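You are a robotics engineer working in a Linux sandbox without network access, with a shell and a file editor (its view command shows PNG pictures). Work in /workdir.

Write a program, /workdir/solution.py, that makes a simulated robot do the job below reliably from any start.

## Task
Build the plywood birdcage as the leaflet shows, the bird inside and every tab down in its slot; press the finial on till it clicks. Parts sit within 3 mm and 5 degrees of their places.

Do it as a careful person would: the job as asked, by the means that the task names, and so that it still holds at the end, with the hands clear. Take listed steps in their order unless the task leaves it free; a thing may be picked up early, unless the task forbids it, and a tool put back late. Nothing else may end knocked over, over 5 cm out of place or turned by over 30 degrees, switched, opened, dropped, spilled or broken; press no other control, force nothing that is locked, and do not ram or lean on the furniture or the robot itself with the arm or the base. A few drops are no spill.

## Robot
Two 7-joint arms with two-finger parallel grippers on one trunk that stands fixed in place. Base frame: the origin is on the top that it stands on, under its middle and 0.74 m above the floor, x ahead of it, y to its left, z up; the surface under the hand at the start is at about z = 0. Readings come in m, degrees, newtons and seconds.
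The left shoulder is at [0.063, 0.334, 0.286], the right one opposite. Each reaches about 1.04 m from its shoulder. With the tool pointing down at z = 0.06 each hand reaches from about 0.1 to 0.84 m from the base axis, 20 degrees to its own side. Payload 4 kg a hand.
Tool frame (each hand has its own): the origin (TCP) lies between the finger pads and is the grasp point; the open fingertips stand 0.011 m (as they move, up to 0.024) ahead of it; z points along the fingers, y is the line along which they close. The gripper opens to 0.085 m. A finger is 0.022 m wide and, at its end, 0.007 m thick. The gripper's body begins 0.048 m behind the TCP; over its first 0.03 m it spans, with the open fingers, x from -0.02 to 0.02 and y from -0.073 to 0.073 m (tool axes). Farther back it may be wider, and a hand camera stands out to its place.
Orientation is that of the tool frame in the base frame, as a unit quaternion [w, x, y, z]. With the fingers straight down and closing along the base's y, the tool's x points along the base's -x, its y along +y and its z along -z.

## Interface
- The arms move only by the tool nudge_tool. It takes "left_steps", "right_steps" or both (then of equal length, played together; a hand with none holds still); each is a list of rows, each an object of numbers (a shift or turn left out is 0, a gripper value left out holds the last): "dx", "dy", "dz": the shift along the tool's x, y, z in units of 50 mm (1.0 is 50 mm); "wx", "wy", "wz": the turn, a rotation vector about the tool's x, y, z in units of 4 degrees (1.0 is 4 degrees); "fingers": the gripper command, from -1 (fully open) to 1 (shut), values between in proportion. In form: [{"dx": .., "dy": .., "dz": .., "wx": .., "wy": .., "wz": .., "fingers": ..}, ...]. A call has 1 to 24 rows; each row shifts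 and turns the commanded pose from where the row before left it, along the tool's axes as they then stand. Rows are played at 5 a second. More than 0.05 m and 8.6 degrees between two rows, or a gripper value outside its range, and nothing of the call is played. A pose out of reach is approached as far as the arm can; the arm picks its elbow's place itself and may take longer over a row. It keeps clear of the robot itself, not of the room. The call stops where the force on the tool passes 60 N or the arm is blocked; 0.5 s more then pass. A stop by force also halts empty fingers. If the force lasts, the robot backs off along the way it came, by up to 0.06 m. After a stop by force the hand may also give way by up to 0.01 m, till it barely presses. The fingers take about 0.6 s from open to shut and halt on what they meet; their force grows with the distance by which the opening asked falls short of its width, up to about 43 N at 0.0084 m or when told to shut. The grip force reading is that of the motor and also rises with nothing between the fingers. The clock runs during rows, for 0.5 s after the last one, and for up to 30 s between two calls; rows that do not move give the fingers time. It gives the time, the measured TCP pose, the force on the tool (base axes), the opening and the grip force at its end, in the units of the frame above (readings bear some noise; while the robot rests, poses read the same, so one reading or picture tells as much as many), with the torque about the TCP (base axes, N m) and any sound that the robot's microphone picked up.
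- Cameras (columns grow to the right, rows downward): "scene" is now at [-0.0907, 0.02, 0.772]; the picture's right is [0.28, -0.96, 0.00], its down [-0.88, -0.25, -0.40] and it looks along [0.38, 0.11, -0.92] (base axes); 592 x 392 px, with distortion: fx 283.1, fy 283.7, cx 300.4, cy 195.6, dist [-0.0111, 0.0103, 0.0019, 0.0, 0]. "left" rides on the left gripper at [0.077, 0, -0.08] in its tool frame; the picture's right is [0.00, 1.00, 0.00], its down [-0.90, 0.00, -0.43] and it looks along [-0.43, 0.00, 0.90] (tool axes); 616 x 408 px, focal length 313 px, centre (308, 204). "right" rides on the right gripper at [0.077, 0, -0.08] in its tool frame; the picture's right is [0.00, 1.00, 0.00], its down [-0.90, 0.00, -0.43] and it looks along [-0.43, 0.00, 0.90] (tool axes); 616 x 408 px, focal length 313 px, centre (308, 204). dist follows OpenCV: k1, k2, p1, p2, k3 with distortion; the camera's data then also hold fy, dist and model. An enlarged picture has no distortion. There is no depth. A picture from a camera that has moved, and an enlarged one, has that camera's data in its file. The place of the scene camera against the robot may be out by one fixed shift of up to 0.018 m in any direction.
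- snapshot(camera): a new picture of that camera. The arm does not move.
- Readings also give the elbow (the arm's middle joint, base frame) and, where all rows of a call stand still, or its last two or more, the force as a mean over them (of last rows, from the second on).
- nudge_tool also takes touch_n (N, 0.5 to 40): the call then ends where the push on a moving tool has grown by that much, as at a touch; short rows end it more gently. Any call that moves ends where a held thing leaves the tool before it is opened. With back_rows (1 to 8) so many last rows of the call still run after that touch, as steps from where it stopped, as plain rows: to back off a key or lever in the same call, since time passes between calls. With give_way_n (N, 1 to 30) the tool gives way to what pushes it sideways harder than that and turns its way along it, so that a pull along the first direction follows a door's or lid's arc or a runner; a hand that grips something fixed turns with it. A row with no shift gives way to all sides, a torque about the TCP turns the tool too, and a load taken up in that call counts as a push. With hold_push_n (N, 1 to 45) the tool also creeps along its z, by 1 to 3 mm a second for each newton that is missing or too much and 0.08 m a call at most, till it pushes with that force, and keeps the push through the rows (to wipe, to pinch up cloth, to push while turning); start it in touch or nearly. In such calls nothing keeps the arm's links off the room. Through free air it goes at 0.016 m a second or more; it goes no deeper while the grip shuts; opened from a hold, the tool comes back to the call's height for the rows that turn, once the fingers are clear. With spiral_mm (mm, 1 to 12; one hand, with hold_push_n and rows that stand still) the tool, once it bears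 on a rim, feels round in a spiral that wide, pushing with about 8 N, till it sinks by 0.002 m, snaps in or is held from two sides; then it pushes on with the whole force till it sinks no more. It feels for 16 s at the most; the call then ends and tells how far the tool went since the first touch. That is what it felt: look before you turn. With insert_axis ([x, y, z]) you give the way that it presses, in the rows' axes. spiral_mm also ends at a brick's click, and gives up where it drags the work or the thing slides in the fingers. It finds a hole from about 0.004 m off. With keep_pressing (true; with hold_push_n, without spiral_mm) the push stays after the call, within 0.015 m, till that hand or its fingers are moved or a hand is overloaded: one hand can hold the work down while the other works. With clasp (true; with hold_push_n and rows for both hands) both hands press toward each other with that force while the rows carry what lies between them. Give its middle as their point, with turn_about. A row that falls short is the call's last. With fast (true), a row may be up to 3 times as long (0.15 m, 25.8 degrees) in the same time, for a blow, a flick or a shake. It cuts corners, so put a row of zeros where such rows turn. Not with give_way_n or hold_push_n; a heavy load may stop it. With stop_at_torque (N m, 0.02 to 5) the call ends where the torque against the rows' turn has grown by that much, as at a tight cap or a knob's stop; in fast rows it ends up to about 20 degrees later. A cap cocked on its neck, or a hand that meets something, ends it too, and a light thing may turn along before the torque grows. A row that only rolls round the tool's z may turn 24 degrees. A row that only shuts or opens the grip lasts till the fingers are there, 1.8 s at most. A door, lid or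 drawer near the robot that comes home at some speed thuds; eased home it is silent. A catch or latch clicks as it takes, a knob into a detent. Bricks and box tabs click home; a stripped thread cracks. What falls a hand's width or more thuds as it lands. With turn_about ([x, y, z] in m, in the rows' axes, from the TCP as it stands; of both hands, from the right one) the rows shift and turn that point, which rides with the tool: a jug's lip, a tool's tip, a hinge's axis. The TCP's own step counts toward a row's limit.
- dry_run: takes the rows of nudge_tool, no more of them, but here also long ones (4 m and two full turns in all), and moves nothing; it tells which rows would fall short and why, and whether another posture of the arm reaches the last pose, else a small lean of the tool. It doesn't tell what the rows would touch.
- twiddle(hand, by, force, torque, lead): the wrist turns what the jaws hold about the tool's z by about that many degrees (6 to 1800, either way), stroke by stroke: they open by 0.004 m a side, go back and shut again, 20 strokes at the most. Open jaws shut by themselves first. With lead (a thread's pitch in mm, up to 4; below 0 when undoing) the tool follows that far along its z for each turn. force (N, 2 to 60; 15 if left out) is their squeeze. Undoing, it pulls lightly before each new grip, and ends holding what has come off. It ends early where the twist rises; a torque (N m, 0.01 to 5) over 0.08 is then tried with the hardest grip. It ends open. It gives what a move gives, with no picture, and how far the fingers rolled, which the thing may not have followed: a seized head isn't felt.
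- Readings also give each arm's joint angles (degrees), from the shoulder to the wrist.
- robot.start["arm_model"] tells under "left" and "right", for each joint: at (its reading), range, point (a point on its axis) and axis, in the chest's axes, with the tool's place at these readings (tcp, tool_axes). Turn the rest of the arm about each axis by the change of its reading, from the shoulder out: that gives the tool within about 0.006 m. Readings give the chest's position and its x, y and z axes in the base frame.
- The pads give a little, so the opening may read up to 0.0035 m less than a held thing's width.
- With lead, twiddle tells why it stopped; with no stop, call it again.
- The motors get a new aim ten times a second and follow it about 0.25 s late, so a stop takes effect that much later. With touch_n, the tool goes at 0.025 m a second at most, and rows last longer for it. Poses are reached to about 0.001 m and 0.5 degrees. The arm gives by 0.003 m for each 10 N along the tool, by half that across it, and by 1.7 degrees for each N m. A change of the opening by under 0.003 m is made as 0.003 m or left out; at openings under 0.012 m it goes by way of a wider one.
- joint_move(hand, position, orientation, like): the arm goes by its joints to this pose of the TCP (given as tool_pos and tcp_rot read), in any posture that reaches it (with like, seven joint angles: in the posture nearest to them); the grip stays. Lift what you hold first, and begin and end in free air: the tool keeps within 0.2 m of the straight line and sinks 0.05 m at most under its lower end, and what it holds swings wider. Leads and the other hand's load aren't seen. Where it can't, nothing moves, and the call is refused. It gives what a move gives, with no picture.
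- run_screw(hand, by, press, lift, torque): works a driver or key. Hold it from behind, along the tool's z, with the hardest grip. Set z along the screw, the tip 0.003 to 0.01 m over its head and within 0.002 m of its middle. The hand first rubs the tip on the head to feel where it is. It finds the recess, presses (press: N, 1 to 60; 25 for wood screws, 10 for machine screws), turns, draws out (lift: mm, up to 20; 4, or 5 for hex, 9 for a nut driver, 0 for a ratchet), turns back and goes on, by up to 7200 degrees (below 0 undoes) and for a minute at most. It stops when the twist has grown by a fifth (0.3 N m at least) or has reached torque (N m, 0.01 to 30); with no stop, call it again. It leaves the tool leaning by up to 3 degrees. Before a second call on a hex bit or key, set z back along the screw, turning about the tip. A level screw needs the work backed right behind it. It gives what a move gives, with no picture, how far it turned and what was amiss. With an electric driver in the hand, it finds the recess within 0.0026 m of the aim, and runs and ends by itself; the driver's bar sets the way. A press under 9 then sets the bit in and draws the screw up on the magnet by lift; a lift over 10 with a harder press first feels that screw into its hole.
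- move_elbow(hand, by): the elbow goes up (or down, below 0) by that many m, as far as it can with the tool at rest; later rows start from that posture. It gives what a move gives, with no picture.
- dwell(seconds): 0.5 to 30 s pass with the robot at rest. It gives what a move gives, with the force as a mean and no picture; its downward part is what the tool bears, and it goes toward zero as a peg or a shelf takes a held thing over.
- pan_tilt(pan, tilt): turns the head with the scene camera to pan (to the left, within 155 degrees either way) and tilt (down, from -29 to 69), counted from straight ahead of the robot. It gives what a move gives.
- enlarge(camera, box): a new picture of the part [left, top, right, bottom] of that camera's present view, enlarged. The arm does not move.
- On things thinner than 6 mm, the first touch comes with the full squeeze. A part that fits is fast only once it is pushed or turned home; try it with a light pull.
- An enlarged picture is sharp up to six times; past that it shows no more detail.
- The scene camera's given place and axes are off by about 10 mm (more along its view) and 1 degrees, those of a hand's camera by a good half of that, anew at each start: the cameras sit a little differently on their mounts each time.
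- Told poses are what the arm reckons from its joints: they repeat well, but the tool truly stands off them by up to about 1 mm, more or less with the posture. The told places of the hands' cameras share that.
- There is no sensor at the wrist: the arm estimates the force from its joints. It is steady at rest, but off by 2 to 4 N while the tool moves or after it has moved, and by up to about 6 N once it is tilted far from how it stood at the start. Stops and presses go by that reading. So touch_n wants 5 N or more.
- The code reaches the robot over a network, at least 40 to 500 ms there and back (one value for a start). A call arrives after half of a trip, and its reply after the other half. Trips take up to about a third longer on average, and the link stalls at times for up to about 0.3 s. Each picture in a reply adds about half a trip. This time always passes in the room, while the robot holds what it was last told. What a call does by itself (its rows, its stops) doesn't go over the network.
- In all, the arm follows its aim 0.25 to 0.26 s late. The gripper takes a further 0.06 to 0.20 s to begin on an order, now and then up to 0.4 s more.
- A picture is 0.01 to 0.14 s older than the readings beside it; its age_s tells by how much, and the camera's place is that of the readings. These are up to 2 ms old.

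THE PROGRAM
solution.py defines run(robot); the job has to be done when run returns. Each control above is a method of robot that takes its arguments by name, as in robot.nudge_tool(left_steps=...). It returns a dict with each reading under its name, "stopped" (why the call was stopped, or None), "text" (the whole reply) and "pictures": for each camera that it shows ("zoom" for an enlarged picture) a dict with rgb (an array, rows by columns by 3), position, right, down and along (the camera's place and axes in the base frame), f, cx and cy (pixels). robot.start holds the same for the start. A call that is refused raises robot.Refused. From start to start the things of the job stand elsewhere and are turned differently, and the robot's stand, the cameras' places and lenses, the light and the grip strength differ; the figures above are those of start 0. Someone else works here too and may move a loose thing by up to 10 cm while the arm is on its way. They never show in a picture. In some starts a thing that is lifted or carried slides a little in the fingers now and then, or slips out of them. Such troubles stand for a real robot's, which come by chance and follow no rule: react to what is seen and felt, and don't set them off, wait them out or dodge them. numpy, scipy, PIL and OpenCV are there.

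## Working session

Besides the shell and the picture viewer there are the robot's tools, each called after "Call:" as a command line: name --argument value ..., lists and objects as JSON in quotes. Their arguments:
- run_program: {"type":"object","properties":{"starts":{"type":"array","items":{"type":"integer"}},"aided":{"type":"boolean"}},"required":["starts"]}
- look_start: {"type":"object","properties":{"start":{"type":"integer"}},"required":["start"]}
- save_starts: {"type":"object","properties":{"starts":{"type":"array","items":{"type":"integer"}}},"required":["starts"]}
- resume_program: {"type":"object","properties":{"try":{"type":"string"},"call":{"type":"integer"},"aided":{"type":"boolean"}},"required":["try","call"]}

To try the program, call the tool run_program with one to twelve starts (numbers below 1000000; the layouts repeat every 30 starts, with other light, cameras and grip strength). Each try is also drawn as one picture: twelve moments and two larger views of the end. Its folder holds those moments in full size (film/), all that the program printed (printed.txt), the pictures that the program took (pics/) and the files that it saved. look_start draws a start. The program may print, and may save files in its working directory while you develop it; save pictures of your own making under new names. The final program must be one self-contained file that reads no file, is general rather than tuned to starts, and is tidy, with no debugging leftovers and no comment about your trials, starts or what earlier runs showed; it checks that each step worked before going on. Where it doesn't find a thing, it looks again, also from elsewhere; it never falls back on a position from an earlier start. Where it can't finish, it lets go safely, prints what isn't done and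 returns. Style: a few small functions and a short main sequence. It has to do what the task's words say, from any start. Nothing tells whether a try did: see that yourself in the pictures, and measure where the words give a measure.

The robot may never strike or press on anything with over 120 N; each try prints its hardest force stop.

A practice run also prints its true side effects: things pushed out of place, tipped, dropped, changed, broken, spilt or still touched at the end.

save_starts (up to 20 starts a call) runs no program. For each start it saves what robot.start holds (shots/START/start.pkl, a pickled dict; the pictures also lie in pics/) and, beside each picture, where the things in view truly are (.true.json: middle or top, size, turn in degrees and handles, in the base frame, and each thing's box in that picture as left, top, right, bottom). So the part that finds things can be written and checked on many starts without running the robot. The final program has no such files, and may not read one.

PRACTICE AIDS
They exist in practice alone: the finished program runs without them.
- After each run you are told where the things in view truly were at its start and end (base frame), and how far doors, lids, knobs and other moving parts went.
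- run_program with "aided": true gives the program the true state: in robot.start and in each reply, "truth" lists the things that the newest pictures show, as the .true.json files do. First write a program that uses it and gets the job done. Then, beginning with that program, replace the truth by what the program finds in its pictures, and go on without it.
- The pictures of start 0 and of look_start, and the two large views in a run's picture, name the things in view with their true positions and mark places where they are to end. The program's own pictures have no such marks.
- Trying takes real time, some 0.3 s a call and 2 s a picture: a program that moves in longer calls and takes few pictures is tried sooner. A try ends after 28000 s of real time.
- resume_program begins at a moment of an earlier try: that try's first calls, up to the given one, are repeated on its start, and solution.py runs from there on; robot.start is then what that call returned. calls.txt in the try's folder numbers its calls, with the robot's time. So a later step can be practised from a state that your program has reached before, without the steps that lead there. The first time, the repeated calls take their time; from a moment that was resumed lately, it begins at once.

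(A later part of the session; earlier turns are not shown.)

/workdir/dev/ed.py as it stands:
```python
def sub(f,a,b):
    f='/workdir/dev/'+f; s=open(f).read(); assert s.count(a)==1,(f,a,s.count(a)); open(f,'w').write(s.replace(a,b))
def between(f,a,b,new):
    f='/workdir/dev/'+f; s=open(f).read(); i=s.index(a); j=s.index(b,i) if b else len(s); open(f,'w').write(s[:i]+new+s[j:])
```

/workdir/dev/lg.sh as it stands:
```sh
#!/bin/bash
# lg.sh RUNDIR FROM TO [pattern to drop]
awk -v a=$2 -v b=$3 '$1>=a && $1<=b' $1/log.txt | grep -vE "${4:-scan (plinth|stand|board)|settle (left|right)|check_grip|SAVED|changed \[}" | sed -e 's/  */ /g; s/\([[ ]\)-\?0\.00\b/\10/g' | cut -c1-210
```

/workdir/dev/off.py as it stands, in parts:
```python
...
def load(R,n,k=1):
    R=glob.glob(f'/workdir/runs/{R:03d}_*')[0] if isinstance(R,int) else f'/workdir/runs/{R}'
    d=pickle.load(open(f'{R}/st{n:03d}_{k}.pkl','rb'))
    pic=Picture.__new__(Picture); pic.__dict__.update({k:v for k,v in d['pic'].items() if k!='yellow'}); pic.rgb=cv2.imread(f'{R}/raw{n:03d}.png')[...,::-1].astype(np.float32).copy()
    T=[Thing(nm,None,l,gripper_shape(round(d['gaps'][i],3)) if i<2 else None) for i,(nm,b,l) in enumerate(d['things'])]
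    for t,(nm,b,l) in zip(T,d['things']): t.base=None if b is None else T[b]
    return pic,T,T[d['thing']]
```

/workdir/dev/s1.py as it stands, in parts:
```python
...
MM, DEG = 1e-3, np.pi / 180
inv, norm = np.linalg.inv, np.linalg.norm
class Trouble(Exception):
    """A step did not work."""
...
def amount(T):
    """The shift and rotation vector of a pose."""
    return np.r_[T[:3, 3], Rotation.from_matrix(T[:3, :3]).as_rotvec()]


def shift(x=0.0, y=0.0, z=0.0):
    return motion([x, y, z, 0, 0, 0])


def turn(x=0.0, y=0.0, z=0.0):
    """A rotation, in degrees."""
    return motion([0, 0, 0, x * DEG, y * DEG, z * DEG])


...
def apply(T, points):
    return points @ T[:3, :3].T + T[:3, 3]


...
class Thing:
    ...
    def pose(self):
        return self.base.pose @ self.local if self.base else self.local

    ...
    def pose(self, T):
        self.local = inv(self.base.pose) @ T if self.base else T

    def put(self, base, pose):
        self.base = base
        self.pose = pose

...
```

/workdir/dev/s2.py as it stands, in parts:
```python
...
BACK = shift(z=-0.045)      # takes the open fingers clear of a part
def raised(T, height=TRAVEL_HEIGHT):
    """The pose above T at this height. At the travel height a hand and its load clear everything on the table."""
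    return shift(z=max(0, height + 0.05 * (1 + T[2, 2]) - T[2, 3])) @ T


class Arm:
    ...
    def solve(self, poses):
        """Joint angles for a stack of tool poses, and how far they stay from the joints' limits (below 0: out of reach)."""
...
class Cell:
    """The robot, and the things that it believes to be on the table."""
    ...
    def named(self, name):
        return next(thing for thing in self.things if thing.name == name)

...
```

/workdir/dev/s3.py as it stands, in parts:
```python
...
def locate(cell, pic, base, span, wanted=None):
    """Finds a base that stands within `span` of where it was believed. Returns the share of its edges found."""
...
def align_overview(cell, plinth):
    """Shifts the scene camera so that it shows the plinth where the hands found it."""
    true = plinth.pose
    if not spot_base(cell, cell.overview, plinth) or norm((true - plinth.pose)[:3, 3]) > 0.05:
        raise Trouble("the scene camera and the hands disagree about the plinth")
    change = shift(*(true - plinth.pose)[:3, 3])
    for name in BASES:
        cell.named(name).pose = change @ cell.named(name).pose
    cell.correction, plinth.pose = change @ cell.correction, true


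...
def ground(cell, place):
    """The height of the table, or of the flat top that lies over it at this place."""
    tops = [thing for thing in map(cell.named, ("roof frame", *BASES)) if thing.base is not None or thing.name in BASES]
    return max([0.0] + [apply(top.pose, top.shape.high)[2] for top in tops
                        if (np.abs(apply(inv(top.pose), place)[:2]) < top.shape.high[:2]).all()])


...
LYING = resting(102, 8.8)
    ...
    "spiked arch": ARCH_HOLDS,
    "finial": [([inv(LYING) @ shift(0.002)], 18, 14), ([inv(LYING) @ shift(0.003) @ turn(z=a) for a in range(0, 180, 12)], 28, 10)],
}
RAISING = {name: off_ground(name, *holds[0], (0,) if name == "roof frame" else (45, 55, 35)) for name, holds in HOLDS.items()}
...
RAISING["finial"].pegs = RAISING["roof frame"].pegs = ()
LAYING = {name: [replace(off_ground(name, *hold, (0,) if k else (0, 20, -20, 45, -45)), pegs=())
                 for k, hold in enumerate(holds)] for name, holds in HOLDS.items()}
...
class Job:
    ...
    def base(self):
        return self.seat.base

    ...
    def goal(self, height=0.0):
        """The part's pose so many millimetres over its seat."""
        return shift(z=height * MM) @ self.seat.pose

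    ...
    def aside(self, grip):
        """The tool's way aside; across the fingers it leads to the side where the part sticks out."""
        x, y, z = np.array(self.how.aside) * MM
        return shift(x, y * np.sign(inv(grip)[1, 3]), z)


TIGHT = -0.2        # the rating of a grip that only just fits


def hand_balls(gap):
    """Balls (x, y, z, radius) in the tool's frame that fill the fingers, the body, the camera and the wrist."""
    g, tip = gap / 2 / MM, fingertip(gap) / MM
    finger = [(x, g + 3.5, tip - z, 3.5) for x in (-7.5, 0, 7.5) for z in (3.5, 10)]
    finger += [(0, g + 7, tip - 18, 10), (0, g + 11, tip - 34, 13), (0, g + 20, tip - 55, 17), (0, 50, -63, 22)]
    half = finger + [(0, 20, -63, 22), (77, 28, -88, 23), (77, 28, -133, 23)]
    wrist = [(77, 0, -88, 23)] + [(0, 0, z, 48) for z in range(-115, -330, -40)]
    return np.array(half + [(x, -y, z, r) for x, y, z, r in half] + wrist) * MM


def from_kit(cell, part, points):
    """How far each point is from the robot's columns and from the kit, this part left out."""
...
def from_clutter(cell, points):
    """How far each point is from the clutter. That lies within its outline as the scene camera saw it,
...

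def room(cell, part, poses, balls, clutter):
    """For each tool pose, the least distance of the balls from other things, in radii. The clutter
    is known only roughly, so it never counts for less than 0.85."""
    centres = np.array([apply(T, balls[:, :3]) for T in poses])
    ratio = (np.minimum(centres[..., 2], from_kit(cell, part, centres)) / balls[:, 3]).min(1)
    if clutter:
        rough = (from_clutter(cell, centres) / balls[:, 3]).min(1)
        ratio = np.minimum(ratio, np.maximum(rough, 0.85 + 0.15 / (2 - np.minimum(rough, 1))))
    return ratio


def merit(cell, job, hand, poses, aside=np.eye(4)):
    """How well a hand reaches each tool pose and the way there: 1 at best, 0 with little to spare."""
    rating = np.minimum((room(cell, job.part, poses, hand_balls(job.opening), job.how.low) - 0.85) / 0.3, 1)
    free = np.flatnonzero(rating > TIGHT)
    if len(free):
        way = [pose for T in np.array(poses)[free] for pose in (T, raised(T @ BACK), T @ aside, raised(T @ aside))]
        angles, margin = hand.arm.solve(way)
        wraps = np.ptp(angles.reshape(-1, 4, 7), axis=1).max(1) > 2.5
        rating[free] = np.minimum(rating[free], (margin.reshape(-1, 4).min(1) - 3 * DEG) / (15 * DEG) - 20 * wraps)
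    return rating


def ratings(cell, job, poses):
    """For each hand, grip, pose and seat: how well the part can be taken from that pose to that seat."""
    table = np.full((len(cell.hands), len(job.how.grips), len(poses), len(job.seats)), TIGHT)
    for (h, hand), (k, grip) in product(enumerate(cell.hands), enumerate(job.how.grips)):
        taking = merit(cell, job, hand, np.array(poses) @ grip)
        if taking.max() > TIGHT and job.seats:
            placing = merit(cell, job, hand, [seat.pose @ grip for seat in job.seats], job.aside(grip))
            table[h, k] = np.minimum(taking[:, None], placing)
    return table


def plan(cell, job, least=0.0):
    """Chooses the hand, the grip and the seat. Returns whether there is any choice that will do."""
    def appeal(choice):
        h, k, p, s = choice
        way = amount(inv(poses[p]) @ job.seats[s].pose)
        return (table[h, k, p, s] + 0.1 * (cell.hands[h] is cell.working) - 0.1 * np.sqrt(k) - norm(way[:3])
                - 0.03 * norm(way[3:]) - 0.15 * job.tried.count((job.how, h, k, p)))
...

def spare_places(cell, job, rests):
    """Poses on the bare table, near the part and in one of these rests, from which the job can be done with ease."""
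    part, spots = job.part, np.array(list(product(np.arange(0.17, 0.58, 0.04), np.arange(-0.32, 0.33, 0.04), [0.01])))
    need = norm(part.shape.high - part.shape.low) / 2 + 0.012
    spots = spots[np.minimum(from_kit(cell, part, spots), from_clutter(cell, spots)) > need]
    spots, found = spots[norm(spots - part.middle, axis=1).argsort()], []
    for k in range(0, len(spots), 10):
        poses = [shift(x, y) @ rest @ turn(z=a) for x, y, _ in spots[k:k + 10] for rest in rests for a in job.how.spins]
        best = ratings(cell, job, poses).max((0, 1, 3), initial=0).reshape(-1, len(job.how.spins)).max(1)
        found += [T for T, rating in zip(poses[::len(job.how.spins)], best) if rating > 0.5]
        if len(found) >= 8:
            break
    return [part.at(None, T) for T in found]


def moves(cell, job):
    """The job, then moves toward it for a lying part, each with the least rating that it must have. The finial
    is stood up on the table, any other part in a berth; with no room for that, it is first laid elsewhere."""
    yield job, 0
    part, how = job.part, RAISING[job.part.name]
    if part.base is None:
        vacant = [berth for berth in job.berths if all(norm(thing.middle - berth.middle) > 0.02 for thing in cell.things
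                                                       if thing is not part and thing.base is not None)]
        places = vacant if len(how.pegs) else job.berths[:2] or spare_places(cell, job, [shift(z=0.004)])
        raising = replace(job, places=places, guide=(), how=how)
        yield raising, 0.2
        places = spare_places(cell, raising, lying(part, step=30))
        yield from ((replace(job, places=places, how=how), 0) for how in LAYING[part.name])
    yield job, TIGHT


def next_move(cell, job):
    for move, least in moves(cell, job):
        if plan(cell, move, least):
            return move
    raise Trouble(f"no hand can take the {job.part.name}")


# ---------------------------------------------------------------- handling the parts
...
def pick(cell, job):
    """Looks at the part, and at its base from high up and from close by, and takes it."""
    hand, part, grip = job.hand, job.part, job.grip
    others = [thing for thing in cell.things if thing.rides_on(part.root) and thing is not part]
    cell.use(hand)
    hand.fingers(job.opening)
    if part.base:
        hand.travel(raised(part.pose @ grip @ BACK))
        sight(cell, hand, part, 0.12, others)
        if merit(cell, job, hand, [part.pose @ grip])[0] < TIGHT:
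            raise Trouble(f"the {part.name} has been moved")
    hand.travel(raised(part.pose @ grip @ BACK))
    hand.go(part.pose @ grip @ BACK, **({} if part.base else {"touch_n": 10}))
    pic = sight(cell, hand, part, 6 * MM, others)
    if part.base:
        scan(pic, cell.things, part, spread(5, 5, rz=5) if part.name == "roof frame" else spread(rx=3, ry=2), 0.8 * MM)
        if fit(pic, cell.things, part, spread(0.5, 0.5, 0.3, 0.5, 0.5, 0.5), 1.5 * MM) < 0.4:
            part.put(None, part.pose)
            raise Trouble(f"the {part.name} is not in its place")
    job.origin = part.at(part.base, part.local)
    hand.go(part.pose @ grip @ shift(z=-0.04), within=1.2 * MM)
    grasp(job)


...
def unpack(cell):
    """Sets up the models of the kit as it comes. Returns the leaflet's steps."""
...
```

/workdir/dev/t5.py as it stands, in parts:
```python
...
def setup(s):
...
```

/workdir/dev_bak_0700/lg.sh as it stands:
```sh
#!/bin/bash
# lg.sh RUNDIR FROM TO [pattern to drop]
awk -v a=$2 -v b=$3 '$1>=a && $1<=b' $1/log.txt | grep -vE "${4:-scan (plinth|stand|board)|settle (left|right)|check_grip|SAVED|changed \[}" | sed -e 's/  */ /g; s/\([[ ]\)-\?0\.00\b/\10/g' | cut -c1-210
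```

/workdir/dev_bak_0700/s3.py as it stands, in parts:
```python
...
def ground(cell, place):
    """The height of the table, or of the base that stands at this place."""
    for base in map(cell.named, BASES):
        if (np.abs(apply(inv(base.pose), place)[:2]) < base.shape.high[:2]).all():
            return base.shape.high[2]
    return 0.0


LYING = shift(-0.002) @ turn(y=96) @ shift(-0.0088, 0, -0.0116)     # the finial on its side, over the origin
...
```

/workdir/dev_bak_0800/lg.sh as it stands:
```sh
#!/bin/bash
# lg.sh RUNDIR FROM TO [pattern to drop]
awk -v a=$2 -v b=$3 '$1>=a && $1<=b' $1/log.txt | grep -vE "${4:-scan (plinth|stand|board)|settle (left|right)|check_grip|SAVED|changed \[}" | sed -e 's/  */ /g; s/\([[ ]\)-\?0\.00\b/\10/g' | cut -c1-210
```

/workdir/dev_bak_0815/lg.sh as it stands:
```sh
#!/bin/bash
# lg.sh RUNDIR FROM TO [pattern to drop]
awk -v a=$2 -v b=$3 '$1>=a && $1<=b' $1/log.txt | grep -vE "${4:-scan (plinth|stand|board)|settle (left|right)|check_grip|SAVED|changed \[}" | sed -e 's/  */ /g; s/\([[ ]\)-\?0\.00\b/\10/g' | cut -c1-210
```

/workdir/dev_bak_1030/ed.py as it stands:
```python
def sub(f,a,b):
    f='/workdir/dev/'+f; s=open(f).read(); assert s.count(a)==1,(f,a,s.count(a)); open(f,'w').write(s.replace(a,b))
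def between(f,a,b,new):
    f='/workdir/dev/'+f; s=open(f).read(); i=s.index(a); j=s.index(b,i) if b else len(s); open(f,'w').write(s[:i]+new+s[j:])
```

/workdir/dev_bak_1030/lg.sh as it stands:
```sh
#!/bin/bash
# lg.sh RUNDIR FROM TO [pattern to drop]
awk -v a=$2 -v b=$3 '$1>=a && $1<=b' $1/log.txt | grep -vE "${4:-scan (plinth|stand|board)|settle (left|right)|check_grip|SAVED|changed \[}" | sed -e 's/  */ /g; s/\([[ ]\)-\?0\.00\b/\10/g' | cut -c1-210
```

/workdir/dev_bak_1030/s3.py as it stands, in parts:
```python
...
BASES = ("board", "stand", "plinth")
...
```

```bash
cd /workdir; for s in 0 3 21 24; do d=runs/039_start$s; echo $s $(stat -c '%y' $d/job0.pkl $d/job4.pkl $d/job8.pkl $d/log.txt $d/film.png | cut -c12-19); done; for s in 0 3 24; do d=runs/036_start$s; echo $s $(stat -c '%y' $d/job0.pkl $d/job4.pkl $d/job8.pkl $d/log.txt $d/film.png | cut -c12-19); done; uptime; d=runs/039_start21;  awk '$1>=336 && $1<=372' $d/trace.txt | cut -c1-170; dev/lg.sh runs/039_start24 486 500
```

```text
0 10:52:16 11:04:25 11:18:13 11:27:46 00:00:00
3 10:53:12 11:06:03 11:18:47 11:25:38 00:00:00
21 10:53:30 11:06:47 11:20:29 11:56:35 00:00:00
24 10:52:38 11:12:31 11:32:44 11:45:35 00:00:00
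0 08:43:35 08:50:16 09:32:03 00:00:00
3 08:43:33 08:50:10 09:00:10 09:40:03 00:00:00
24 08:43:32 08:49:25 08:56:36 09:24:19 00:00:00
 12:00:08 up 10:49,  0 users,  load average: 0.55, 0.20, 0.15
337 790.3 nudge r 12 [318.60 -631.70 333.30 179.95 0.10 -49.90] [-47, 12, 3, 88, -1, 80, 0] elb [0.116, -0.3979, 0.697] F [0.5, 0.2, 0.8] gap 0.0324 
338 791.6 nudge l 1 [315.70 633.90 333.40 179.80 -0.16 50.05] [-50, 12, 1, 88, 0, 80, 0] elb [0.1121, 0.4001, 0.698] F [-0.6, 0.0, 0.7] gap 0.0319 
339 796.1 nudge l 17 [359.70 326.70 312.50 -169.66 5.31 -25.66] [-16, 2, -29, 105, 12, 76, 10] elb [0.0702, 0.339, 0.7061] F [-0.1, -0.3, 0.4] gap 0.0319 
340 800.4 nudge l 16 [329.40 23.60 290.20 -167.12 19.77 -100.59] [31, 28, -53, 90, 40, 90, 14] elb [0.23, 0.2392, 0.6601] F [0.1, 0.1, 1.5] gap 0.0319 
341 804.5 nudge l 16 [336.50 -282.10 269.80 179.75 34.92 -178.88] [64, 56, -51, 49, 74, 95, 80] elb [0.2178, 0.023, 0.526] F [3.4, -0.1, 1.4] gap 0.0319 
342 806.7 move_ l 0 [336.90 -282.00 270.90 -179.98 34.91 -178.79] [74, 49, -18, 49, 49, 84, 87] elb [0.1539, 0.0271, 0.5619] F [2.6, 0.9, 0.3] gap 0.0319 
343 814.8 nudge l 5 [336.40 -282.80 89.30 -179.98 34.91 -178.79] [74, 59, -15, 63, 54, 66, 71] elb [0.1641, -0.015, 0.5029] F [1.5, -0.6, 0.9] gap 0.0319 
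344 816.1 nudge l 1 [336.40 -282.70 89.30 -179.98 34.91 -178.79] [74, 59, -15, 63, 54, 66, 71] elb [0.1641, -0.015, 0.5029] F [1.4, -0.5, 0.9] gap 0.0319 
345 817.2 nudge l 1 [336.40 -282.80 89.30 -179.98 34.91 -178.79] [74, 59, -15, 63, 54, 66, 71] elb [0.1641, -0.015, 0.5029] F [1.4, -0.6, 0.9] gap 0.0319 
346 818.4 nudge l 1 [336.40 -282.80 89.30 -179.98 34.91 -178.79] [74, 59, -15, 63, 54, 66, 71] elb [0.1641, -0.015, 0.5029] F [1.4, -0.5, 0.9] gap 0.0319 
347 819.5 nudge l 1 [336.40 -282.70 89.30 -179.98 34.91 -178.79] [74, 59, -15, 63, 54, 66, 71] elb [0.1641, -0.015, 0.5029] F [1.4, -0.5, 0.9] gap 0.0319 
348 820.6 nudge l 1 [336.40 -282.80 89.30 -179.98 34.91 -178.79] [74, 59, -15, 63, 54, 66, 71] elb [0.1641, -0.015, 0.5029] F [1.4, -0.5, 0.9] gap 0.0319 
349 821.9 nudge l 1 [336.40 -282.80 89.30 -179.98 34.91 -178.79] [74, 59, -15, 63, 54, 66, 71] elb [0.1641, -0.015, 0.5029] F [1.4, -0.5, 0.9] gap 0.0319 
350 824.5 nudge l 3 [311.00 -283.10 125.60 -179.71 35.02 -178.71] [66, 62, -42, 63, 73, 81, 64] elb [0.216, -0.003, 0.49] F [1.8, -0.4, 1.2] gap 0.0319 
351 829.2 nudge l 18 [310.80 -15.20 287.60 -167.79 21.81 -109.67] [42, 29, -44, 86, 40, 90, 20] elb [0.2119, 0.2029, 0.6569] F [1.4, -0.3, 1.1] gap 0.0319 
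352 833.6 nudge l 17 [356.90 304.50 311.80 -169.15 6.13 -29.98] [-1, 2, -18, 105, 13, 77, 10] elb [0.071, 0.336, 0.7059] F [-0.9, -0.8, 0.0] gap 0.0319 
353 837.9 nudge l 17 [317.80 633.70 333.50 -179.90 -0.05 49.90] [-36, 12, 18, 88, -4, 80, 4] elb [0.129, 0.387, 0.697] F [0.2, -1.6, 1.2] gap 0.0319 
354 839.6 joint l 0 [316.80 632.90 333.20 -179.79 -0.10 49.80] [-49, 12, 1, 88, 0, 80, 0] elb [0.113, 0.3991, 0.6971] F [0.7, -1.1, 1.8] gap 0.0319 
356 848.4 nudge r 12 [386.30 -280.60 259.50 -179.99 0.11 9.76] [-13, 8, -24, 108, 3, 65, -2] elb [0.1101, -0.348, 0.7029] F [1.0, 0.8, 0.4] gap 0.0324 
358 855.4 nudge r 12 [319.10 -631.50 333.40 -179.90 0.05 -49.54] [-47, 12, 4, 88, -1, 80, 1] elb [0.1161, -0.3979, 0.697] F [1.1, -0.7, 1.1] gap 0.0324 
359 856.6 nudge l 1 [316.70 632.80 333.30 -179.79 -0.10 49.80] [-49, 12, 1, 88, 0, 80, 0] elb [0.1131, 0.3991, 0.698] F [0.7, -1.2, 1.8] gap 0.0319 
360 860.9 nudge l 17 [360.20 326.90 312.80 -169.51 5.13 -25.90] [-16, 2, -29, 105, 13, 76, 10] elb [0.0681, 0.3388, 0.706] F [0.7, -0.1, 1.3] gap 0.0319 
361 865.0 nudge l 16 [329.30 23.60 290.90 -166.93 19.79 -100.48] [30, 29, -54, 90, 41, 91, 13] elb [0.235, 0.2391, 0.6579] F [1.7, 0.1, 0.5] gap 0.0319 
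362 869.2 nudge l 16 [335.00 -282.40 269.30 -179.83 35.06 -179.47] [64, 56, -52, 50, 75, 95, 80] elb [0.2202, 0.0251, 0.5269] F [0.2, 1.5, 1.1] gap 0.0319 
363 871.5 move_ l 0 [335.20 -282.00 270.00 -179.70 35.16 -179.42] [74, 49, -19, 51, 50, 83, 86] elb [0.1552, 0.029, 0.565] F [2.6, 0.5, 0.7] gap 0.0319 
364 879.7 nudge l 5 [333.90 -281.30 88.20 179.73 35.06 -179.73] [74, 59, -15, 64, 55, 65, 70] elb [0.1641, -0.015, 0.5039] F [1.3, 0.9, 1.9] gap 0.0319 
365 880.8 nudge l 1 [334.00 -281.40 88.40 179.63 35.06 -179.63] [74, 59, -15, 64, 55, 65, 70] elb [0.1641, -0.015, 0.5039] F [1.3, 0.9, 2.0] gap 0.0319 
366 881.9 nudge l 1 [334.00 -281.30 88.40 179.63 35.06 -179.63] [74, 59, -15, 64, 55, 65, 70] elb [0.1641, -0.015, 0.5039] F [1.4, 0.9, 1.9] gap 0.0319 
367 883.1 nudge l 1 [334.00 -281.30 88.40 179.63 35.06 -179.63] [74, 59, -15, 64, 55, 65, 70] elb [0.1641, -0.015, 0.5039] F [1.4, 0.9, 1.9] gap 0.0319 
368 884.2 nudge l 1 [334.00 -281.40 88.40 179.63 35.06 -179.63] [74, 59, -15, 64, 55, 65, 70] elb [0.1641, -0.015, 0.5039] F [1.4, 1.0, 1.9] gap 0.0319 
369 885.3 nudge l 1 [334.00 -281.30 88.40 179.63 35.06 -179.63] [74, 59, -15, 64, 55, 65, 70] elb [0.1641, -0.015, 0.5039] F [1.4, 0.9, 1.9] gap 0.0319 
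370 886.5 nudge l 1 [334.00 -281.30 88.40 179.63 35.06 -179.63] [74, 59, -15, 64, 55, 65, 70] elb [0.1641, -0.015, 0.5039] F [1.4, 0.9, 2.0] gap 0.0319 
371 889.3 nudge l 3 [321.50 -281.50 106.60 179.77 35.06 -179.59] [61, 68, -56, 63, 86, 88, 63] elb [0.2579, -0.0039, 0.4482] F [3.1, 0.3, 0.2] gap 0.0319 
372 893.9 nudge l 18 [320.40 -14.20 287.20 -168.09 21.87 -109.89] [32, 37, -66, 86, 50, 98, 13] elb [0.2769, 0.2061, 0.6241] F [0.8, 1.0, 0.5] gap 0.0319 
486 1042 best plinth [0.86] moved 0.4 [356.95 3.78 0.57 0.02 -0.01 -67.65]
486 1042 scan spiked arch 0.94 [0 0 0.50 0 0 0]
486 1042 fit spiked arch 0.94 [0.16 0.02 -0.20 -0.25 0.06 -0.01] -> [356.77 3.71 114.87 -0.24 0.08 -157.65]
486 1042 sits_right TrueTRUE spiked arch-est [-0.90 -0.78 -0.57] yaw -158.0 tilt 0 calls 2
489 1051 search finial
491 1056 best finial [0.91 0.91 0.63 0.63] moved 1.3 [351.31 -96.81 11.07 180.00 78.01 113.60]
491 1056 plan job NONE calls 0
491 1056 plan raise NONE calls 0
491 1056 plan lay0 NONE calls 0
491 1056 plan lay1 NONE calls 0
491 1056 plan job NONE calls 0
491 1056 regroup
495 1068 best board [0.98 0.98] moved 1.0 [343.90 -187.07 -0.11 -0.01 -0.01 -84.14]
495 1068 best stand [0.99 0.99] moved 0.6 [318.73 173.57 -0.48 -0.02 -0.01 -93.51]
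495 1068 best plinth [0.73 0.73] moved 2.5 [354.48 3.64 -0.34 0.02 0 -67.78]
495 1068 search finial
497 1077 best finial [0.92 0.92 0.63 0.62] moved 0.4 [351.15 -96.49 11.07 180.00 77.99 113.86]
497 1077 plan job NONE calls 0
497 1077 plan raise NONE calls 0
497 1077 plan lay0 NONE calls 0
497 1077 plan lay1 NONE calls 0
497 1077 plan job NONE calls 0
497 1077 regroupstat: cannot statx 'runs/036_start0/job8.pkl': No such file or directory
```

```bash
cd /workdir; python3 - <<'EOF'
import glob,os,time,collections
R=collections.defaultdict(list)
for d in sorted(glob.glob('runs/*')):
    try:
        L=open(d+'/calls.txt').read().strip().split('\n')
        ts=[os.path.getmtime(f) for f in glob.glob(d+'/ov*.jpg')+glob.glob(d+'/log.txt')]
        R[d[5:8]].append((min(ts),max(ts),len(L),float(L[-1].split()[1])))
    except Exception as e: pass
for k,v in R.items():
    if int(k)>=15: print(k,len(v),'starts',time.strftime('%H:%M',time.gmtime(min(x[0] for x in v))),'wall %.0f min'%((max(x[1] for x in v)-min(x[0] for x in v))/60),'each',[round((x[1]-x[0])/60) for x in v],'calls',sum(x[2] for x in v),'sim min %.0f'%(sum(x[3] for x in v)/60), 'start offsets',[round((x[0]-min(y[0] for y in v))/60) for x in v])
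EOF
```

```text
015 1 starts 02:32 wall 3 min each [3] calls 121 sim min 3 start offsets [0]
016 1 starts 02:40 wall 6 min each [6] calls 210 sim min 4 start offsets [0]
017 1 starts 02:52 wall 9 min each [9] calls 339 sim min 8 start offsets [0]
018 1 starts 03:03 wall 0 min each [0] calls 151 sim min 4 start offsets [0]
019 1 starts 03:05 wall 3 min each [3] calls 266 sim min 6 start offsets [0]
020 1 starts 03:11 wall 3 min each [3] calls 98 sim min 3 start offsets [0]
021 1 starts 03:16 wall 6 min each [6] calls 197 sim min 5 start offsets [0]
022 1 starts 03:29 wall 0 min each [0] calls 149 sim min 4 start offsets [0]
023 1 starts 03:30 wall 5 min each [5] calls 275 sim min 7 start offsets [0]
024 1 starts 03:44 wall 0 min each [0] calls 267 sim min 7 start offsets [0]
025 4 starts 03:48 wall 11 min each [11, 10, 3, 11] calls 951 sim min 29 start offsets [0, 0, 0, 0]Traceback (most recent call last):
  File "<stdin>", line 10, in <module>
ValueError: min() iterable argument is empty
```

```bash
cd /workdir; python3 - <<'EOF'
import glob,os,time,collections
R=collections.defaultdict(list)
for d in sorted(glob.glob('runs/*')):
    try:
        L=open(d+'/calls.txt').read().strip().split('\n')
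        ts=[os.path.getmtime(f) for f in glob.glob(d+'/ov*.jpg')+glob.glob(d+'/log.txt')]
        x=(min(ts),max(ts),len(L),float(L[-1].split()[1])); R[d[5:8]].append(x)
    except Exception as e: pass
for k,v in R.items():
    if int(k)>=25: print(k,len(v),'starts',time.strftime('%H:%M',time.gmtime(min(x[0] for x in v))),'wall %.0f min'%((max(x[1] for x in v)-min(x[0] for x in v))/60),'each',[round((x[1]-x[0])/60) for x in v],'calls',sum(x[2] for x in v),'sim min %.0f'%(sum(x[3] for x in v)/60), 'start offsets',[round((x[0]-min(y[0] for y in v))/60) for x in v])
import numpy as np
d='runs/039_start3'; T={int(f[-7:-4]):os.path.getmtime(f) for f in glob.glob(d+'/ov*.jpg')}; C={int(l.split()[0]):float(l.split()[1]) for l in open(d+'/calls.txt')}
ks=sorted(T); print([(b,b-a,round(T[b]-T[a]),round(C[b]-C[a])) for a,b in zip(ks,ks[1:])][:60])
EOF
```

```text
025 4 starts 03:48 wall 11 min each [11, 10, 3, 11] calls 951 sim min 29 start offsets [0, 0, 0, 0]
027 1 starts 04:22 wall 2 min each [2] calls 282 sim min 9 start offsets [0]
028 1 starts 04:25 wall 6 min each [6] calls 385 sim min 11 start offsets [0]
029 4 starts 04:52 wall 19 min each [16, 17, 19, 17] calls 1419 sim min 47 start offsets [0, 0, 0, 0]
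030 1 starts 05:24 wall 1 min each [1] calls 304 sim min 11 start offsets [0]
031 1 starts 05:35 wall 4 min each [4] calls 350 sim min 12 start offsets [0]
032 6 starts 05:41 wall 35 min each [7, 20, 34, 22, 19, 19] calls 2709 sim min 85 start offsets [0, 0, 0, 0, 0, 0]
033 6 starts 06:51 wall 19 min each [17, 19, 17, 10, 17, 14] calls 2451 sim min 81 start offsets [0, 0, 0, 0, 0, 0]
034 4 starts 07:22 wall 11 min each [10, 10, 11, 10] calls 769 sim min 29 start offsets [0, 0, 0, 0]
035 3 starts 07:36 wall 7 min each [6, 7, 6] calls 408 sim min 15 start offsets [0, 0, 0]
036 3 starts 08:40 wall 59 min each [51, 43, 59] calls 1770 sim min 67 start offsets [0, 0, 0]
037 1 starts 10:14 wall 9 min each [9] calls 377 sim min 14 start offsets [0]
038 1 starts 10:28 wall 0 min each [0] calls 32 sim min 1 start offsets [0]
039 4 starts 10:48 wall 68 min each [40, 68, 57, 37] calls 2009 sim min 81 start offsets [0, 0, 0, 0]
[(4, 1, 4, 1), (5, 1, 5, 1), (7, 2, 15, 7), (9, 2, 8, 3), (12, 3, 11, 5), (15, 3, 14, 7), (17, 2, 8, 3), (20, 3, 16, 7), (22, 2, 10, 4), (25, 3, 16, 7), (27, 2, 7, 3), (32, 5, 40, 20), (35, 3, 14, 6), (37, 2, 6, 3), (40, 3, 17, 7), (42, 2, 8, 3), (45, 3, 19, 7), (47, 2, 7, 3), (49, 2, 11, 5), (52, 3, 10, 4), (56, 4, 37, 16), (57, 1, 5, 2), (58, 1, 2, 1), (59, 1, 3, 1), (60, 1, 5, 2), (61, 1, 4, 2), (66, 5, 30, 13), (70, 4, 15, 7), (76, 6, 34, 11), (80, 4, 47, 13), (92, 12, 49, 14), (96, 4, 32, 14), (101, 5, 31, 14), (103, 2, 7, 3), (112, 9, 48, 15), (116, 4, 46, 12), (125, 9, 39, 12), (129, 4, 35, 14), (134, 5, 35, 14), (136, 2, 8, 3), (143, 7, 47, 15), (147, 4, 40, 12), (155, 8, 39, 11), (159, 4, 27, 13), (164, 5, 33, 14), (166, 2, 8, 4), (173, 7, 47, 15), (177, 4, 41, 12), (184, 7, 29, 10), (188, 4, 31, 14), (193, 5, 31, 14), (195, 2, 9, 4), (201, 6, 33, 12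), (205, 4, 42, 12), (212, 7, 34, 10), (215, 3, 18, 8), (220, 5, 35, 16), (222, 2, 8, 4), (228, 6, 29, 11), (232, 4, 41, 14)]
```

```bash
cd /workdir; cat > dev/t31.py <<'EOF'
import sys; sys.argv=['x']; __name__='t'
exec(open('/workdir/dev/t5.py').read())
def loadjob(path):
    d=pickle.load(open(path,'rb')); r=R(); r.start=d['start']; cell=Cell(r); jobs=unpack(cell)
    for t,(name,b,local) in list(zip(cell.things,d['things']))[2:]: t.base,t.local=None if b is None else cell.things[b],local
    cell.clutter=d['clutter']; return cell,jobs
EOF
cat > /tmp/t.py <<'EOF'
exec(open('/workdir/dev/t31.py').read())
cell,jobs=loadjob('runs/039_start24/job8.pkl'); job=jobs[8]
job.part.pose=shift(.3513,-.0968,.01107)@turn(z=113.6)@turn(y=78)@turn(x=180)
print(job.part.pose.round(2), job.part.middle)
t0=time.time()
for m,least in moves(cell,job):
    print(len(m.places),len(m.how.grips),round(time.time()-t0,1))
    if m.how.low:
        P=job.part.pose@np.array(m.how.grips)
        print(' room',room(cell,job.part,P,hand_balls(m.opening),True).round(2)[:12])
        for h in cell.hands: print(' ',h.side,merit(cell,m,h,P).round(2)[:12], h.arm.solve(P)[1].round(2)[:12])
EOF
python3 /tmp/t.py
```

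```text
[[-0.08  0.92  0.39  0.35]
 [ 0.19  0.4  -0.9  -0.1 ]
 [-0.98  0.   -0.21  0.01]
 [ 0.    0.    0.    1.  ]] [ 0.35674325 -0.1092591   0.00818003]
1 1 0.0
12 6 1.3
 room [0.56 0.56 0.1  0.   0.52 0.52]
  left [-0.97 -0.97 -2.51 -2.83 -1.11 -1.11] [-1.   -1.   -1.   -1.    0.05  0.13]
  right [-0.97 -0.97 -2.51 -2.83 -1.11 -1.11] [0.16 0.31 0.07 0.39 0.23 0.23]
19 10 3.6
 room [0.   0.   0.3  0.3  0.   0.   0.56 0.56 0.02 0.02]
  left [-2.83 -2.83 -1.83 -1.83 -2.83 -2.83 -0.97 -0.97 -2.78 -2.78] [ 0.1   0.24  0.05  0.39 -0.06 -0.06 -1.   -1.    0.21 -0.07]
  right [-2.83 -2.83 -1.83 -1.83 -2.83 -2.83 -0.97 -0.97 -2.78 -2.78] [0.07 0.07 0.11 0.11 0.21 0.21 0.16 0.31 0.43 0.28]
19 30 3.7
 room [0. 0. 0. 0. 0. 0. 0. 0. 0. 0. 0. 0.]
  left [-2.83 -2.83 -2.83 -2.83 -2.83 -2.83 -2.83 -2.83 -2.83 -2.83 -2.83 -2.83] [ 0.1   0.25 -0.06  0.25  0.15  0.25  0.25  0.25  0.25  0.25  0.25  0.25]
  right [-2.83 -2.83 -2.83 -2.83 -2.83 -2.83 -2.83 -2.83 -2.83 -2.83 -2.83 -2.83] [0.07 0.07 0.07 0.07 0.07 0.07 0.07 0.07 0.07 0.07 0.07 0.07]
1 1 3.8
```

```bash
cd /workdir; for s in 0 3; do d=runs/039_start$s; n=$(grep "SAVED job 8" $d/log.txt | awk '{print $1}'); dev/lg.sh $d $((n+1)) 999 | cut -c1-190; echo; done; tail -14 runs/039_start3/trace.txt | cut -c1-200
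```

```text
339 675 search finial
341 681 best finial [0.90 0.90 0.63 0.63] moved 1.6 [210.24 59.06 11.09 180.00 77.94 154.38]
341 681 plan job NONE calls 0
341 681 plan raise NONE calls 0
341 681 plan lay0 finial right k8 seat [200.68 45.38 11.09 180.00 78.00 150.00] on None calls 0
341 681 pick finial
348 715 best finial [0.92 0.87] moved 1.4 [209.29 60.02 11.03 -180.00 77.98 151.61]
350 718 grasp finial
355 724 = gap 0.0175 inhand [-1.83 0 -0.91 0 0.15 0] J [92, 53, -5, 97, 44, 68, 26] TRUE finial-est [1.52 -0.62 -0.01] yaw 24.0 tilt 102 calls 5
355 724 set_down finial finial
356 726 carry at [201.60 44.80 274.80 179.77 45.28 149.63] calls 1
360 742 let_go TRUE finial-est [0.54 -1.58 -0.20] yaw 23.0 tilt 102 calls 2
360 742 search finial
368 764 best finial [0.91 0.91 0.63 0.63] moved 2.0 [200.23 43.46 11.08 -179.99 77.94 151.46]
368 764 plan job NONE calls 0
368 764 plan raise finial left k5 seat [210.00 -160.00 4.00 0 0 0] on None calls 0
368 764 pick finial
373 782 best finial [0.94 0.90] moved 1.6 [201.62 42.74 11.02 180.00 78.10 151.43]
374 783 grasp finial
378 789 = gap 0.0171 inhand [-1.32 0 -1.13 0 0.25 0] J [37, 51, -21, 96, 1, 67, -27] TRUE finial-est [-0.49 0.01 0.75] yaw 23.0 tilt 102 calls 4
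378 789 set_down finial finial
380 796 carry at [190.60 -160.30 290.10 179.53 -66.49 0.72] calls 2
384 812 let_go TRUE finial-est [0 0 -3.90] yaw 165.0 tilt 0 calls 2
384 812 search finial
389 828 best finial [0.85 0.79 0.65 0.64] moved 4.1 [209.03 -160.05 -0.01 -0.01 0.10 -4.23]
389 828 plan job finial left k0 seat [333.67 125.63 162.39 0.01 0.01 -131.69] on spiked arch calls 0
389 828 pick finial
396 852 best finial [0.94] moved 1.3 [210.29 -159.66 0 0 -0.03 -124.43]
397 853 grasp finial
400 859 = gap 0.0175 inhand [0.59 0 -0.07 0 -0.09 0] J [61, 46, -19, 91, 19, 47, -144] TRUE finial-est [-0.73 -0.17 0] yaw 165.0 tilt 0 calls 3
400 859 insert finial
401 863 carry at [331.60 127.10 259.20 179.71 -0.37 48.67] calls 1
402 863 best plinth [0.84 0.84] moved 1.8 [334.09 127.30 -0.67 -0.04 -0.01 -71.57]
404 867 best plinth [0.86] moved 0.8 [334.22 127.35 0.14 -0.01 0.01 -71.59]
404 867 fit spiked arch 0.88 [0.22 0.01 0 0 0 0] -> [334.45 127.43 114.14 0.01 0.01 18.41]
404 867 scan finial 0.91 [0 0 1.00 0 0 0]
404 867 measure_finial inhand [0.59 0 -1.07 0 -0.09 0] J [20, 12, -19, 111, 4, 58, -89] TRUE finial-est [-0.33 -0.25 -0.40] yaw 158.0 tilt 0 {'afresh': False} calls 2
410 872 settle (0, 0)[-0.45 -0.28 -0.04 0.27 -0.07 0.16] calls 5
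411 874 lower 7 [-0.23 0.16 1.96 0.16 -0.02 0.16] [-1.2, 0.5, 1.4] TRUE finial-est [-0.71 -0.52 -1.00] yaw 158.0 tilt 0 calls 1
413 877 let_go TRUE finial-est [-0.47 -0.43 0.96] yaw 158.0 tilt 0 calls 2
413 877 press finial
416 882 ! nudge_tool heard: snap [[0.9, -1.1, 2.3]] []
420 885 best plinth [0.92] moved 0.7 [333.59 127.09 0.22 0 0.01 -71.51]
420 885 scan finial 1.00 [0 0 0 0 0 0]
420 885 fit finial 0.92 [-0.14 0.19 0.02 0.27 0.78 0] -> [334.04 127.13 162.23 0.26 0.78 -131.50]
420 885 sits_right TrueTRUE finial-est [0.19 -0.15 -0.12] yaw 158.0 tilt 0 calls 2
420 885 withdraw

313 705 search finial
316 712 best finial [0.89 0.89 0.67 0.67] moved 4.4 [461.70 -45.65 11.08 180.00 78.00 82.99]
316 712 plan job NONE calls 0
316 712 plan raise finial right k1 seat [410.00 -40.00 4.00 0 0 120.00] on None calls 0
316 712 pick finial
320 731 best finial [0.93 0.88] moved 0.7 [462.26 -45.34 10.93 180.00 78.21 85.10]
321 733 grasp finial
325 740 = gap 0.0171 inhand [-1.22 0 -1.50 0 0.06 0] J [-12, 50, -27, 118, -75, 24, -27] TRUE finial-est [0.13 -0.19 0.82] yaw -43.0 tilt 102 calls 4
325 740 set_down finial finial
329 756 carry at [419.20 -56.10 263.70 -179.61 -56.68 119.67] calls 4
334 773 let_go TRUE finial-est [-1.00 -1.00 -3.90] yaw -75.0 tilt 0 calls 3
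334 773 search finial
337 780 best finial [0.88 0.82 0.67 0.64] moved 4.5 [408.70 -41.56 -0.01 -0.01 0.17 -5.31]
337 780 plan job finial left k0 seat [268.79 12.39 162.57 -0.02 0.01 -174.93] on spiked arch calls 0
337 780 pick finial
345 808 best finial [0.97] moved 2.4 [410.69 -40.16 0.04 0.01 0.24 177.82]
346 810 grasp finial
349 815 = gap 0.0171 inhand [-0.12 0 0.20 0 0.24 0] J [44, 44, -4, 92, 4, 44, -48] TRUE finial-est [-1.73 -0.20 0.56] yaw -75.0 tilt 1 calls 3
349 815 insert finial
350 818 carry at [268.40 12.00 259.80 -179.87 0.34 5.27] calls 1
351 818 best plinth [0.84 0.84] moved 1.5 [269.67 11.24 0.04 -0.01 -0.01 -115.09]
353 823 best plinth [0.84] moved 0.9 [270.13 11.66 0.64 0.01 0 -115.03]
353 823 fit spiked arch 0.85 [-0.03 0 0 0 0 0] -> [270.09 11.69 114.64 0 -0.01 -25.03]
353 823 scan finial 0.91 [0 0 1.50 0 0 0]
353 823 measure_finial inhand [-0.13 0 -1.30 0 0.24 0] J [51, 16, -7, 105, 2, 60, -63] TRUE finial-est [-1.98 0.21 -1.04] yaw -68.0 tilt 1 {'afresh': False} calls 2
357 828 settle (0, 0)[0.38 -0.13 0 -0.02 0 -0.05] calls 3
358 830 lower 7 [0.15 0.64 1.60 -0.13 0.01 -0.05] [-1.6, 0.4, 1.2] TRUE finial-est [-1.98 -0.01 -1.14] yaw -67.0 tilt 1 calls 1
360 833 let_go TRUE finial-est [-1.07 0.30 0.46] yaw -67.0 tilt 0 calls 2
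360 833 press finial
363 839 ! nudge_tool heard: snap [[-1.7, -0.2, 1.2]] []
367 843 best plinth [0.86] moved 0.9 [269.52 12.00 0.10 0 0 -115.07]
367 843 scan finial 1.00 [0 0 0 0 0 0]
367 843 fit finial 0.90 [-0.30 0.17 0.14 0.44 0.36 0] -> [269.81 11.88 162.25 0.44 0.35 -175.06]
367 843 sits_right TrueTRUE finial-est [-1.50 -0.02 0] yaw -68.0 tilt 0 calls 2
367 843 withdraw

355 825.9 nudge l 1 [270.80 12.10 199.40 -179.88 0.22 4.93] [51, 17, -7, 107, 2, 56, -64] elb [0.1429, 0.2359, 0.6878] F [0.6, 0.3, 1.4] gap 0.0171 
356 826.9 nudge l 1 [270.80 12.00 199.70 -179.99 0.23 4.93] [51, 17, -7, 107, 2, 56, -64] elb [0.1429, 0.2359, 0.6878] F [0.6, 0.4, 1.2] gap 0.0171 
357 828.0 nudge l 1 [269.80 11.80 199.40 -179.99 0.23 4.93] [51, 17, -7, 108, 2, 56, -64] elb [0.142, 0.236, 0.688] F [1.0, 0.5, 1.1] gap 0.0171 
358 830.3 nudge l 8 [270.10 11.00 188.00 -179.88 0.22 4.93] [51, 18, -7, 108, 2, 53, -64] elb [0.1469, 0.2299, 0.685] F [-1.6, 0.4, 1.2] gap 0.0171 stopped in row 8 (left hand): the force on the tool 
359 831.5 nudge l 1 [270.10 11.20 188.00 -179.99 0.23 4.93] [51, 18, -7, 108, 2, 53, -64] elb [0.1469, 0.2299, 0.685] F [-1.5, 0.3, 0.1] gap 0.0319 
360 833.0 nudge l 3 [269.50 11.80 232.90 -180.00 0.11 4.93] [51, 15, -7, 104, 2, 61, -63] elb [0.1311, 0.251, 0.6931] F [-1.2, -0.3, -1.8] gap 0.0319 
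361 834.0 nudge l 1 [271.00 11.20 229.40 -179.88 0.22 4.93] [51, 15, -7, 104, 2, 61, -63] elb [0.134, 0.2479, 0.692] F [-2.1, -0.2, 0.3] gap 0.0319 
362 835.5 nudge l 1 [270.80 11.30 229.60 -179.99 0.23 4.93] [51, 15, -7, 104, 2, 61, -63] elb [0.1328, 0.249, 0.692] F [-2.2, -0.3, 0.2] gap 0.0 
363 838.7 nudge l 10 [270.30 10.80 214.00 179.99 -0.23 4.93] [51, 16, -7, 106, 2, 58, -64] elb [0.138, 0.2422, 0.6899] F [-1.7, -0.2, 1.2] gap 0.0 stopped in row 10 (left hand): the force on the tool 
364 839.8 nudge l 1 [269.80 12.30 229.40 179.99 -0.23 4.93] [51, 15, -7, 104, 2, 61, -64] elb [0.1319, 0.25, 0.6931] F [-0.9, 0.2, -0.9] gap 0.0 
365 841.2 nudge l 1 [269.80 12.20 229.10 179.99 -0.23 4.93] [51, 15, -7, 104, 2, 61, -64] elb [0.1319, 0.25, 0.6931] F [-1.1, 0.3, -0.9] gap 0.0319 
366 842.6 nudge l 3 [276.30 -58.20 257.80 -179.87 0.34 4.93] [55, 22, -8, 89, 3, 70, -68] elb [0.1519, 0.2079, 0.6781] F [-1.5, 1.2, -0.2] gap 0.0319 
368 850.0 nudge l 23 [314.30 632.90 332.50 179.79 0.10 50.05] [-13, 14, 48, 90, -11, 81, 12] elb [0.164, 0.3619, 0.6919] F [-0.6, -0.4, 0.0] gap 0.0319 
369 853.2 joint l 0 [316.50 632.80 333.10 179.99 0.26 50.05] [-49, 12, 1, 88, 0, 80, 0] elb [0.1139, 0.4, 0.697] F [-1.1, 0.7, 0.7] gap 0.0319 
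```

```bash
cd /workdir; cat > /tmp/e4.py <<'EOF'
exec(open('/workdir/dev/ed.py').read())
sub('s3.py', '''TIGHT = -0.2        # the rating of a grip that only just fits


''', '')
sub('s3.py', 'range(-115, -330, -40)', 'range(-115, -370, -40)')
between('s3.py', 'def room(', 'def spare_places', '''def room(cell, part, poses, balls, clutter):
    """For each tool pose, the least distance of the balls from other things, in radii. The clutter
    is known only roughly, so it never counts for less than 0.8."""
    centres = np.array([apply(T, balls[:, :3]) for T in poses])
    ratio = (np.minimum(centres[..., 2], from_kit(cell, part, centres)) / balls[:, 3]).min(1)
    if clutter:
        rough = (from_clutter(cell, centres) / balls[:, 3]).min(1)
        ratio = np.minimum(ratio, np.maximum(rough, 0.8 + 0.2 / (5 - 4 * np.minimum(rough, 1))))
    return ratio


def merit(cell, job, hand, poses, aside=np.eye(4)):
    """How well a hand reaches each tool pose and the way there: 1 at best, below 0 where it can't."""
    rating = np.minimum((room(cell, job.part, poses, hand_balls(job.opening), job.how.low) - 0.79) / 0.36, 1)
    free = np.flatnonzero(rating > 0)
    if len(free):
        way = [pose for T in np.array(poses)[free] for pose in (T, raised(T @ BACK), T @ aside, raised(T @ aside))]
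        angles, margin = hand.arm.solve(way)
        wraps = np.ptp(angles.reshape(-1, 4, 7), axis=1).max(1) > 2.5
        rating[free] = np.minimum(rating[free], margin.reshape(-1, 4).min(1) / (18 * DEG) - 20 * wraps)
    return rating


def ratings(cell, job, poses):
    """For each hand, grip, pose and seat: how well the part can be taken from that pose to that seat."""
    table = np.zeros((len(cell.hands), len(job.how.grips), len(poses), len(job.seats)))
    for (h, hand), (k, grip) in product(enumerate(cell.hands), enumerate(job.how.grips)):
        taking = merit(cell, job, hand, np.array(poses) @ grip)
        if taking.max() > 0 and job.seats:
            placing = merit(cell, job, hand, [seat.pose @ grip for seat in job.seats], job.aside(grip))
            table[h, k] = np.minimum(taking[:, None], placing)
    return table


def plan(cell, job, least):
    """Chooses the hand, the grip and the seat; what was tried in vain counts for less. Returns whether any choice will do."""
    def appeal(choice):
        h, k, p, s = choice
        way = amount(inv(poses[p]) @ job.seats[s].pose)
        return (table[h, k, p, s] + 0.08 * (cell.hands[h] is cell.working) - 0.08 * np.sqrt(k)
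                - 0.8 * norm(way[:3]) - 0.025 * norm(way[3:]))
    poses = [job.part.pose @ turn(z=a) for a in job.how.spins]
    table = ratings(cell, job, poses)
    for how, h, k, place in job.tried:
        if how is job.how and norm(place - job.part.middle) < 6 * MM:
            table[h] *= 0.85
            table[h, k] *= 0.85
    if (table > least).any():
        h, k, p, s = max(zip(*np.nonzero(table > least)), key=appeal)
        job.hand, job.grip, job.part.pose, job.seat = cell.hands[h], job.how.grips[k], poses[p], job.seats[s]
        job.tried.append((job.how, h, k, job.part.middle))
    return (table > least).any()


''')
sub('s3.py', 'if rating > 0.5]', 'if rating > 0.6]')
sub('s3.py', '    yield job, 0\n', '    yield job, 0.15\n')
sub('s3.py', 'yield raising, 0.2', 'yield raising, 0.35')
sub('s3.py', 'how=how), 0) for how in LAYING[part.name])\n    yield job, TIGHT\n', 'how=how), 0.15) for how in LAYING[part.name])\n')
between('s3.py', 'def next_move', '    raise Trouble(f"no hand', '''def next_move(cell, job):
    """The first move that has room to spare, or else the first that only just fits."""
    for spare in (1, 0):
        for move, least in moves(cell, job):
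            if plan(cell, move, spare * least):
                return move
''')
sub('s3.py', '[part.pose @ grip])[0] < TIGHT:', '[part.pose @ grip])[0] < -0.05:')
sub('s3.py', '''    "finial": [([inv(LYING) @ shift(0.002)], 18, 14), ([inv(LYING) @ shift(0.003) @ turn(z=a) for a in range(0, 180, 12)], 28, 10)],
''', '''    "finial": [([inv(LYING) @ shift(0.002)], 18, 14), ([inv(LYING) @ shift(x * MM) for x in (-4, -10, 6)], 18, 10),
               ([inv(LYING) @ shift(0.003) @ turn(z=a) for a in range(0, 180, 12)], 28, 10)],
''')
sub('s3.py', '(0,) if k else (0, 20, -20, 45, -45))', '(0, 20, -20) if k else (0, 20, -20, 45, -45))')
sub('s3.py', '''    for name in BASES:
        locate(cell, pic, cell.named(name), 0.12)
''', '''    for base in map(cell.named, BASES):
        before = base.pose
        locate(cell, pic, base, 0.12)
        if norm((base.pose - before)[:3, 3]) < 6 * MM:      # the hands' cameras have measured it better
            base.pose = before
''')
EOF
python3 /tmp/e4.py
cat > dev/t32.py <<'EOF'
# planner on true layouts: ratings of the 8 jobs, and the finial at many yaws
import sys; A=sys.argv[1:]; __name__='t'
exec(open('/workdir/dev/t5.py').read())
def step(cell,job):
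    for spare in (1,0):
        for m,least in moves(cell,job):
            if plan(cell,m,spare*least):
                r=min(merit(cell,m,m.hand,[m.part.pose@m.grip])[0],merit(cell,m,m.hand,[m.goal()@m.grip],m.aside(m.grip))[0])
                return m,r
    return None,0
for s in map(int,A):
    cell,jobs,T=setup(s); o=[]; t0=time.time()
    p=np.array(T['finial']['centre']); jobs[8].part.pose=shift(*p[:2],ground(cell,p))@LYING
    for job in jobs[:8]:
        m,r=step(cell,job)
        if m: cell.working=m.hand; o.append('%s%d:%.1f'%(m.hand.side[0],job.tried[0][2],r))
        else: o.append('NONE'); job.seat=job.seats[0]
        job.part.put(job.base,job.goal())
    job=jobs[8]; f=[]
    for yaw in range(0,360,30):
        job.part.pose=shift(*p[:2],ground(cell,p))@turn(z=yaw)@shift(-.003)@LYING; job.tried.clear()
        m,r=step(cell,job)
        f.append('X' if m is None else ('R' if m.how is RAISING['finial'] else 'abc'[LAYING['finial'].index(m.how)])+'%d'%min(9,r*10))
    print(s,*o,'|',*f,round(time.time()-t0),flush=True)
EOF
(python3 dev/t32.py $(seq 0 2 29) > /tmp/a.txt &  python3 dev/t32.py $(seq 1 2 29) > /tmp/b.txt; wait); cat /tmp/a.txt /tmp/b.txt | sort -n
```

```text
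Still running in the background as job /tmp/bash_jobs.1000/8e01403f995c (pid 9757).
```

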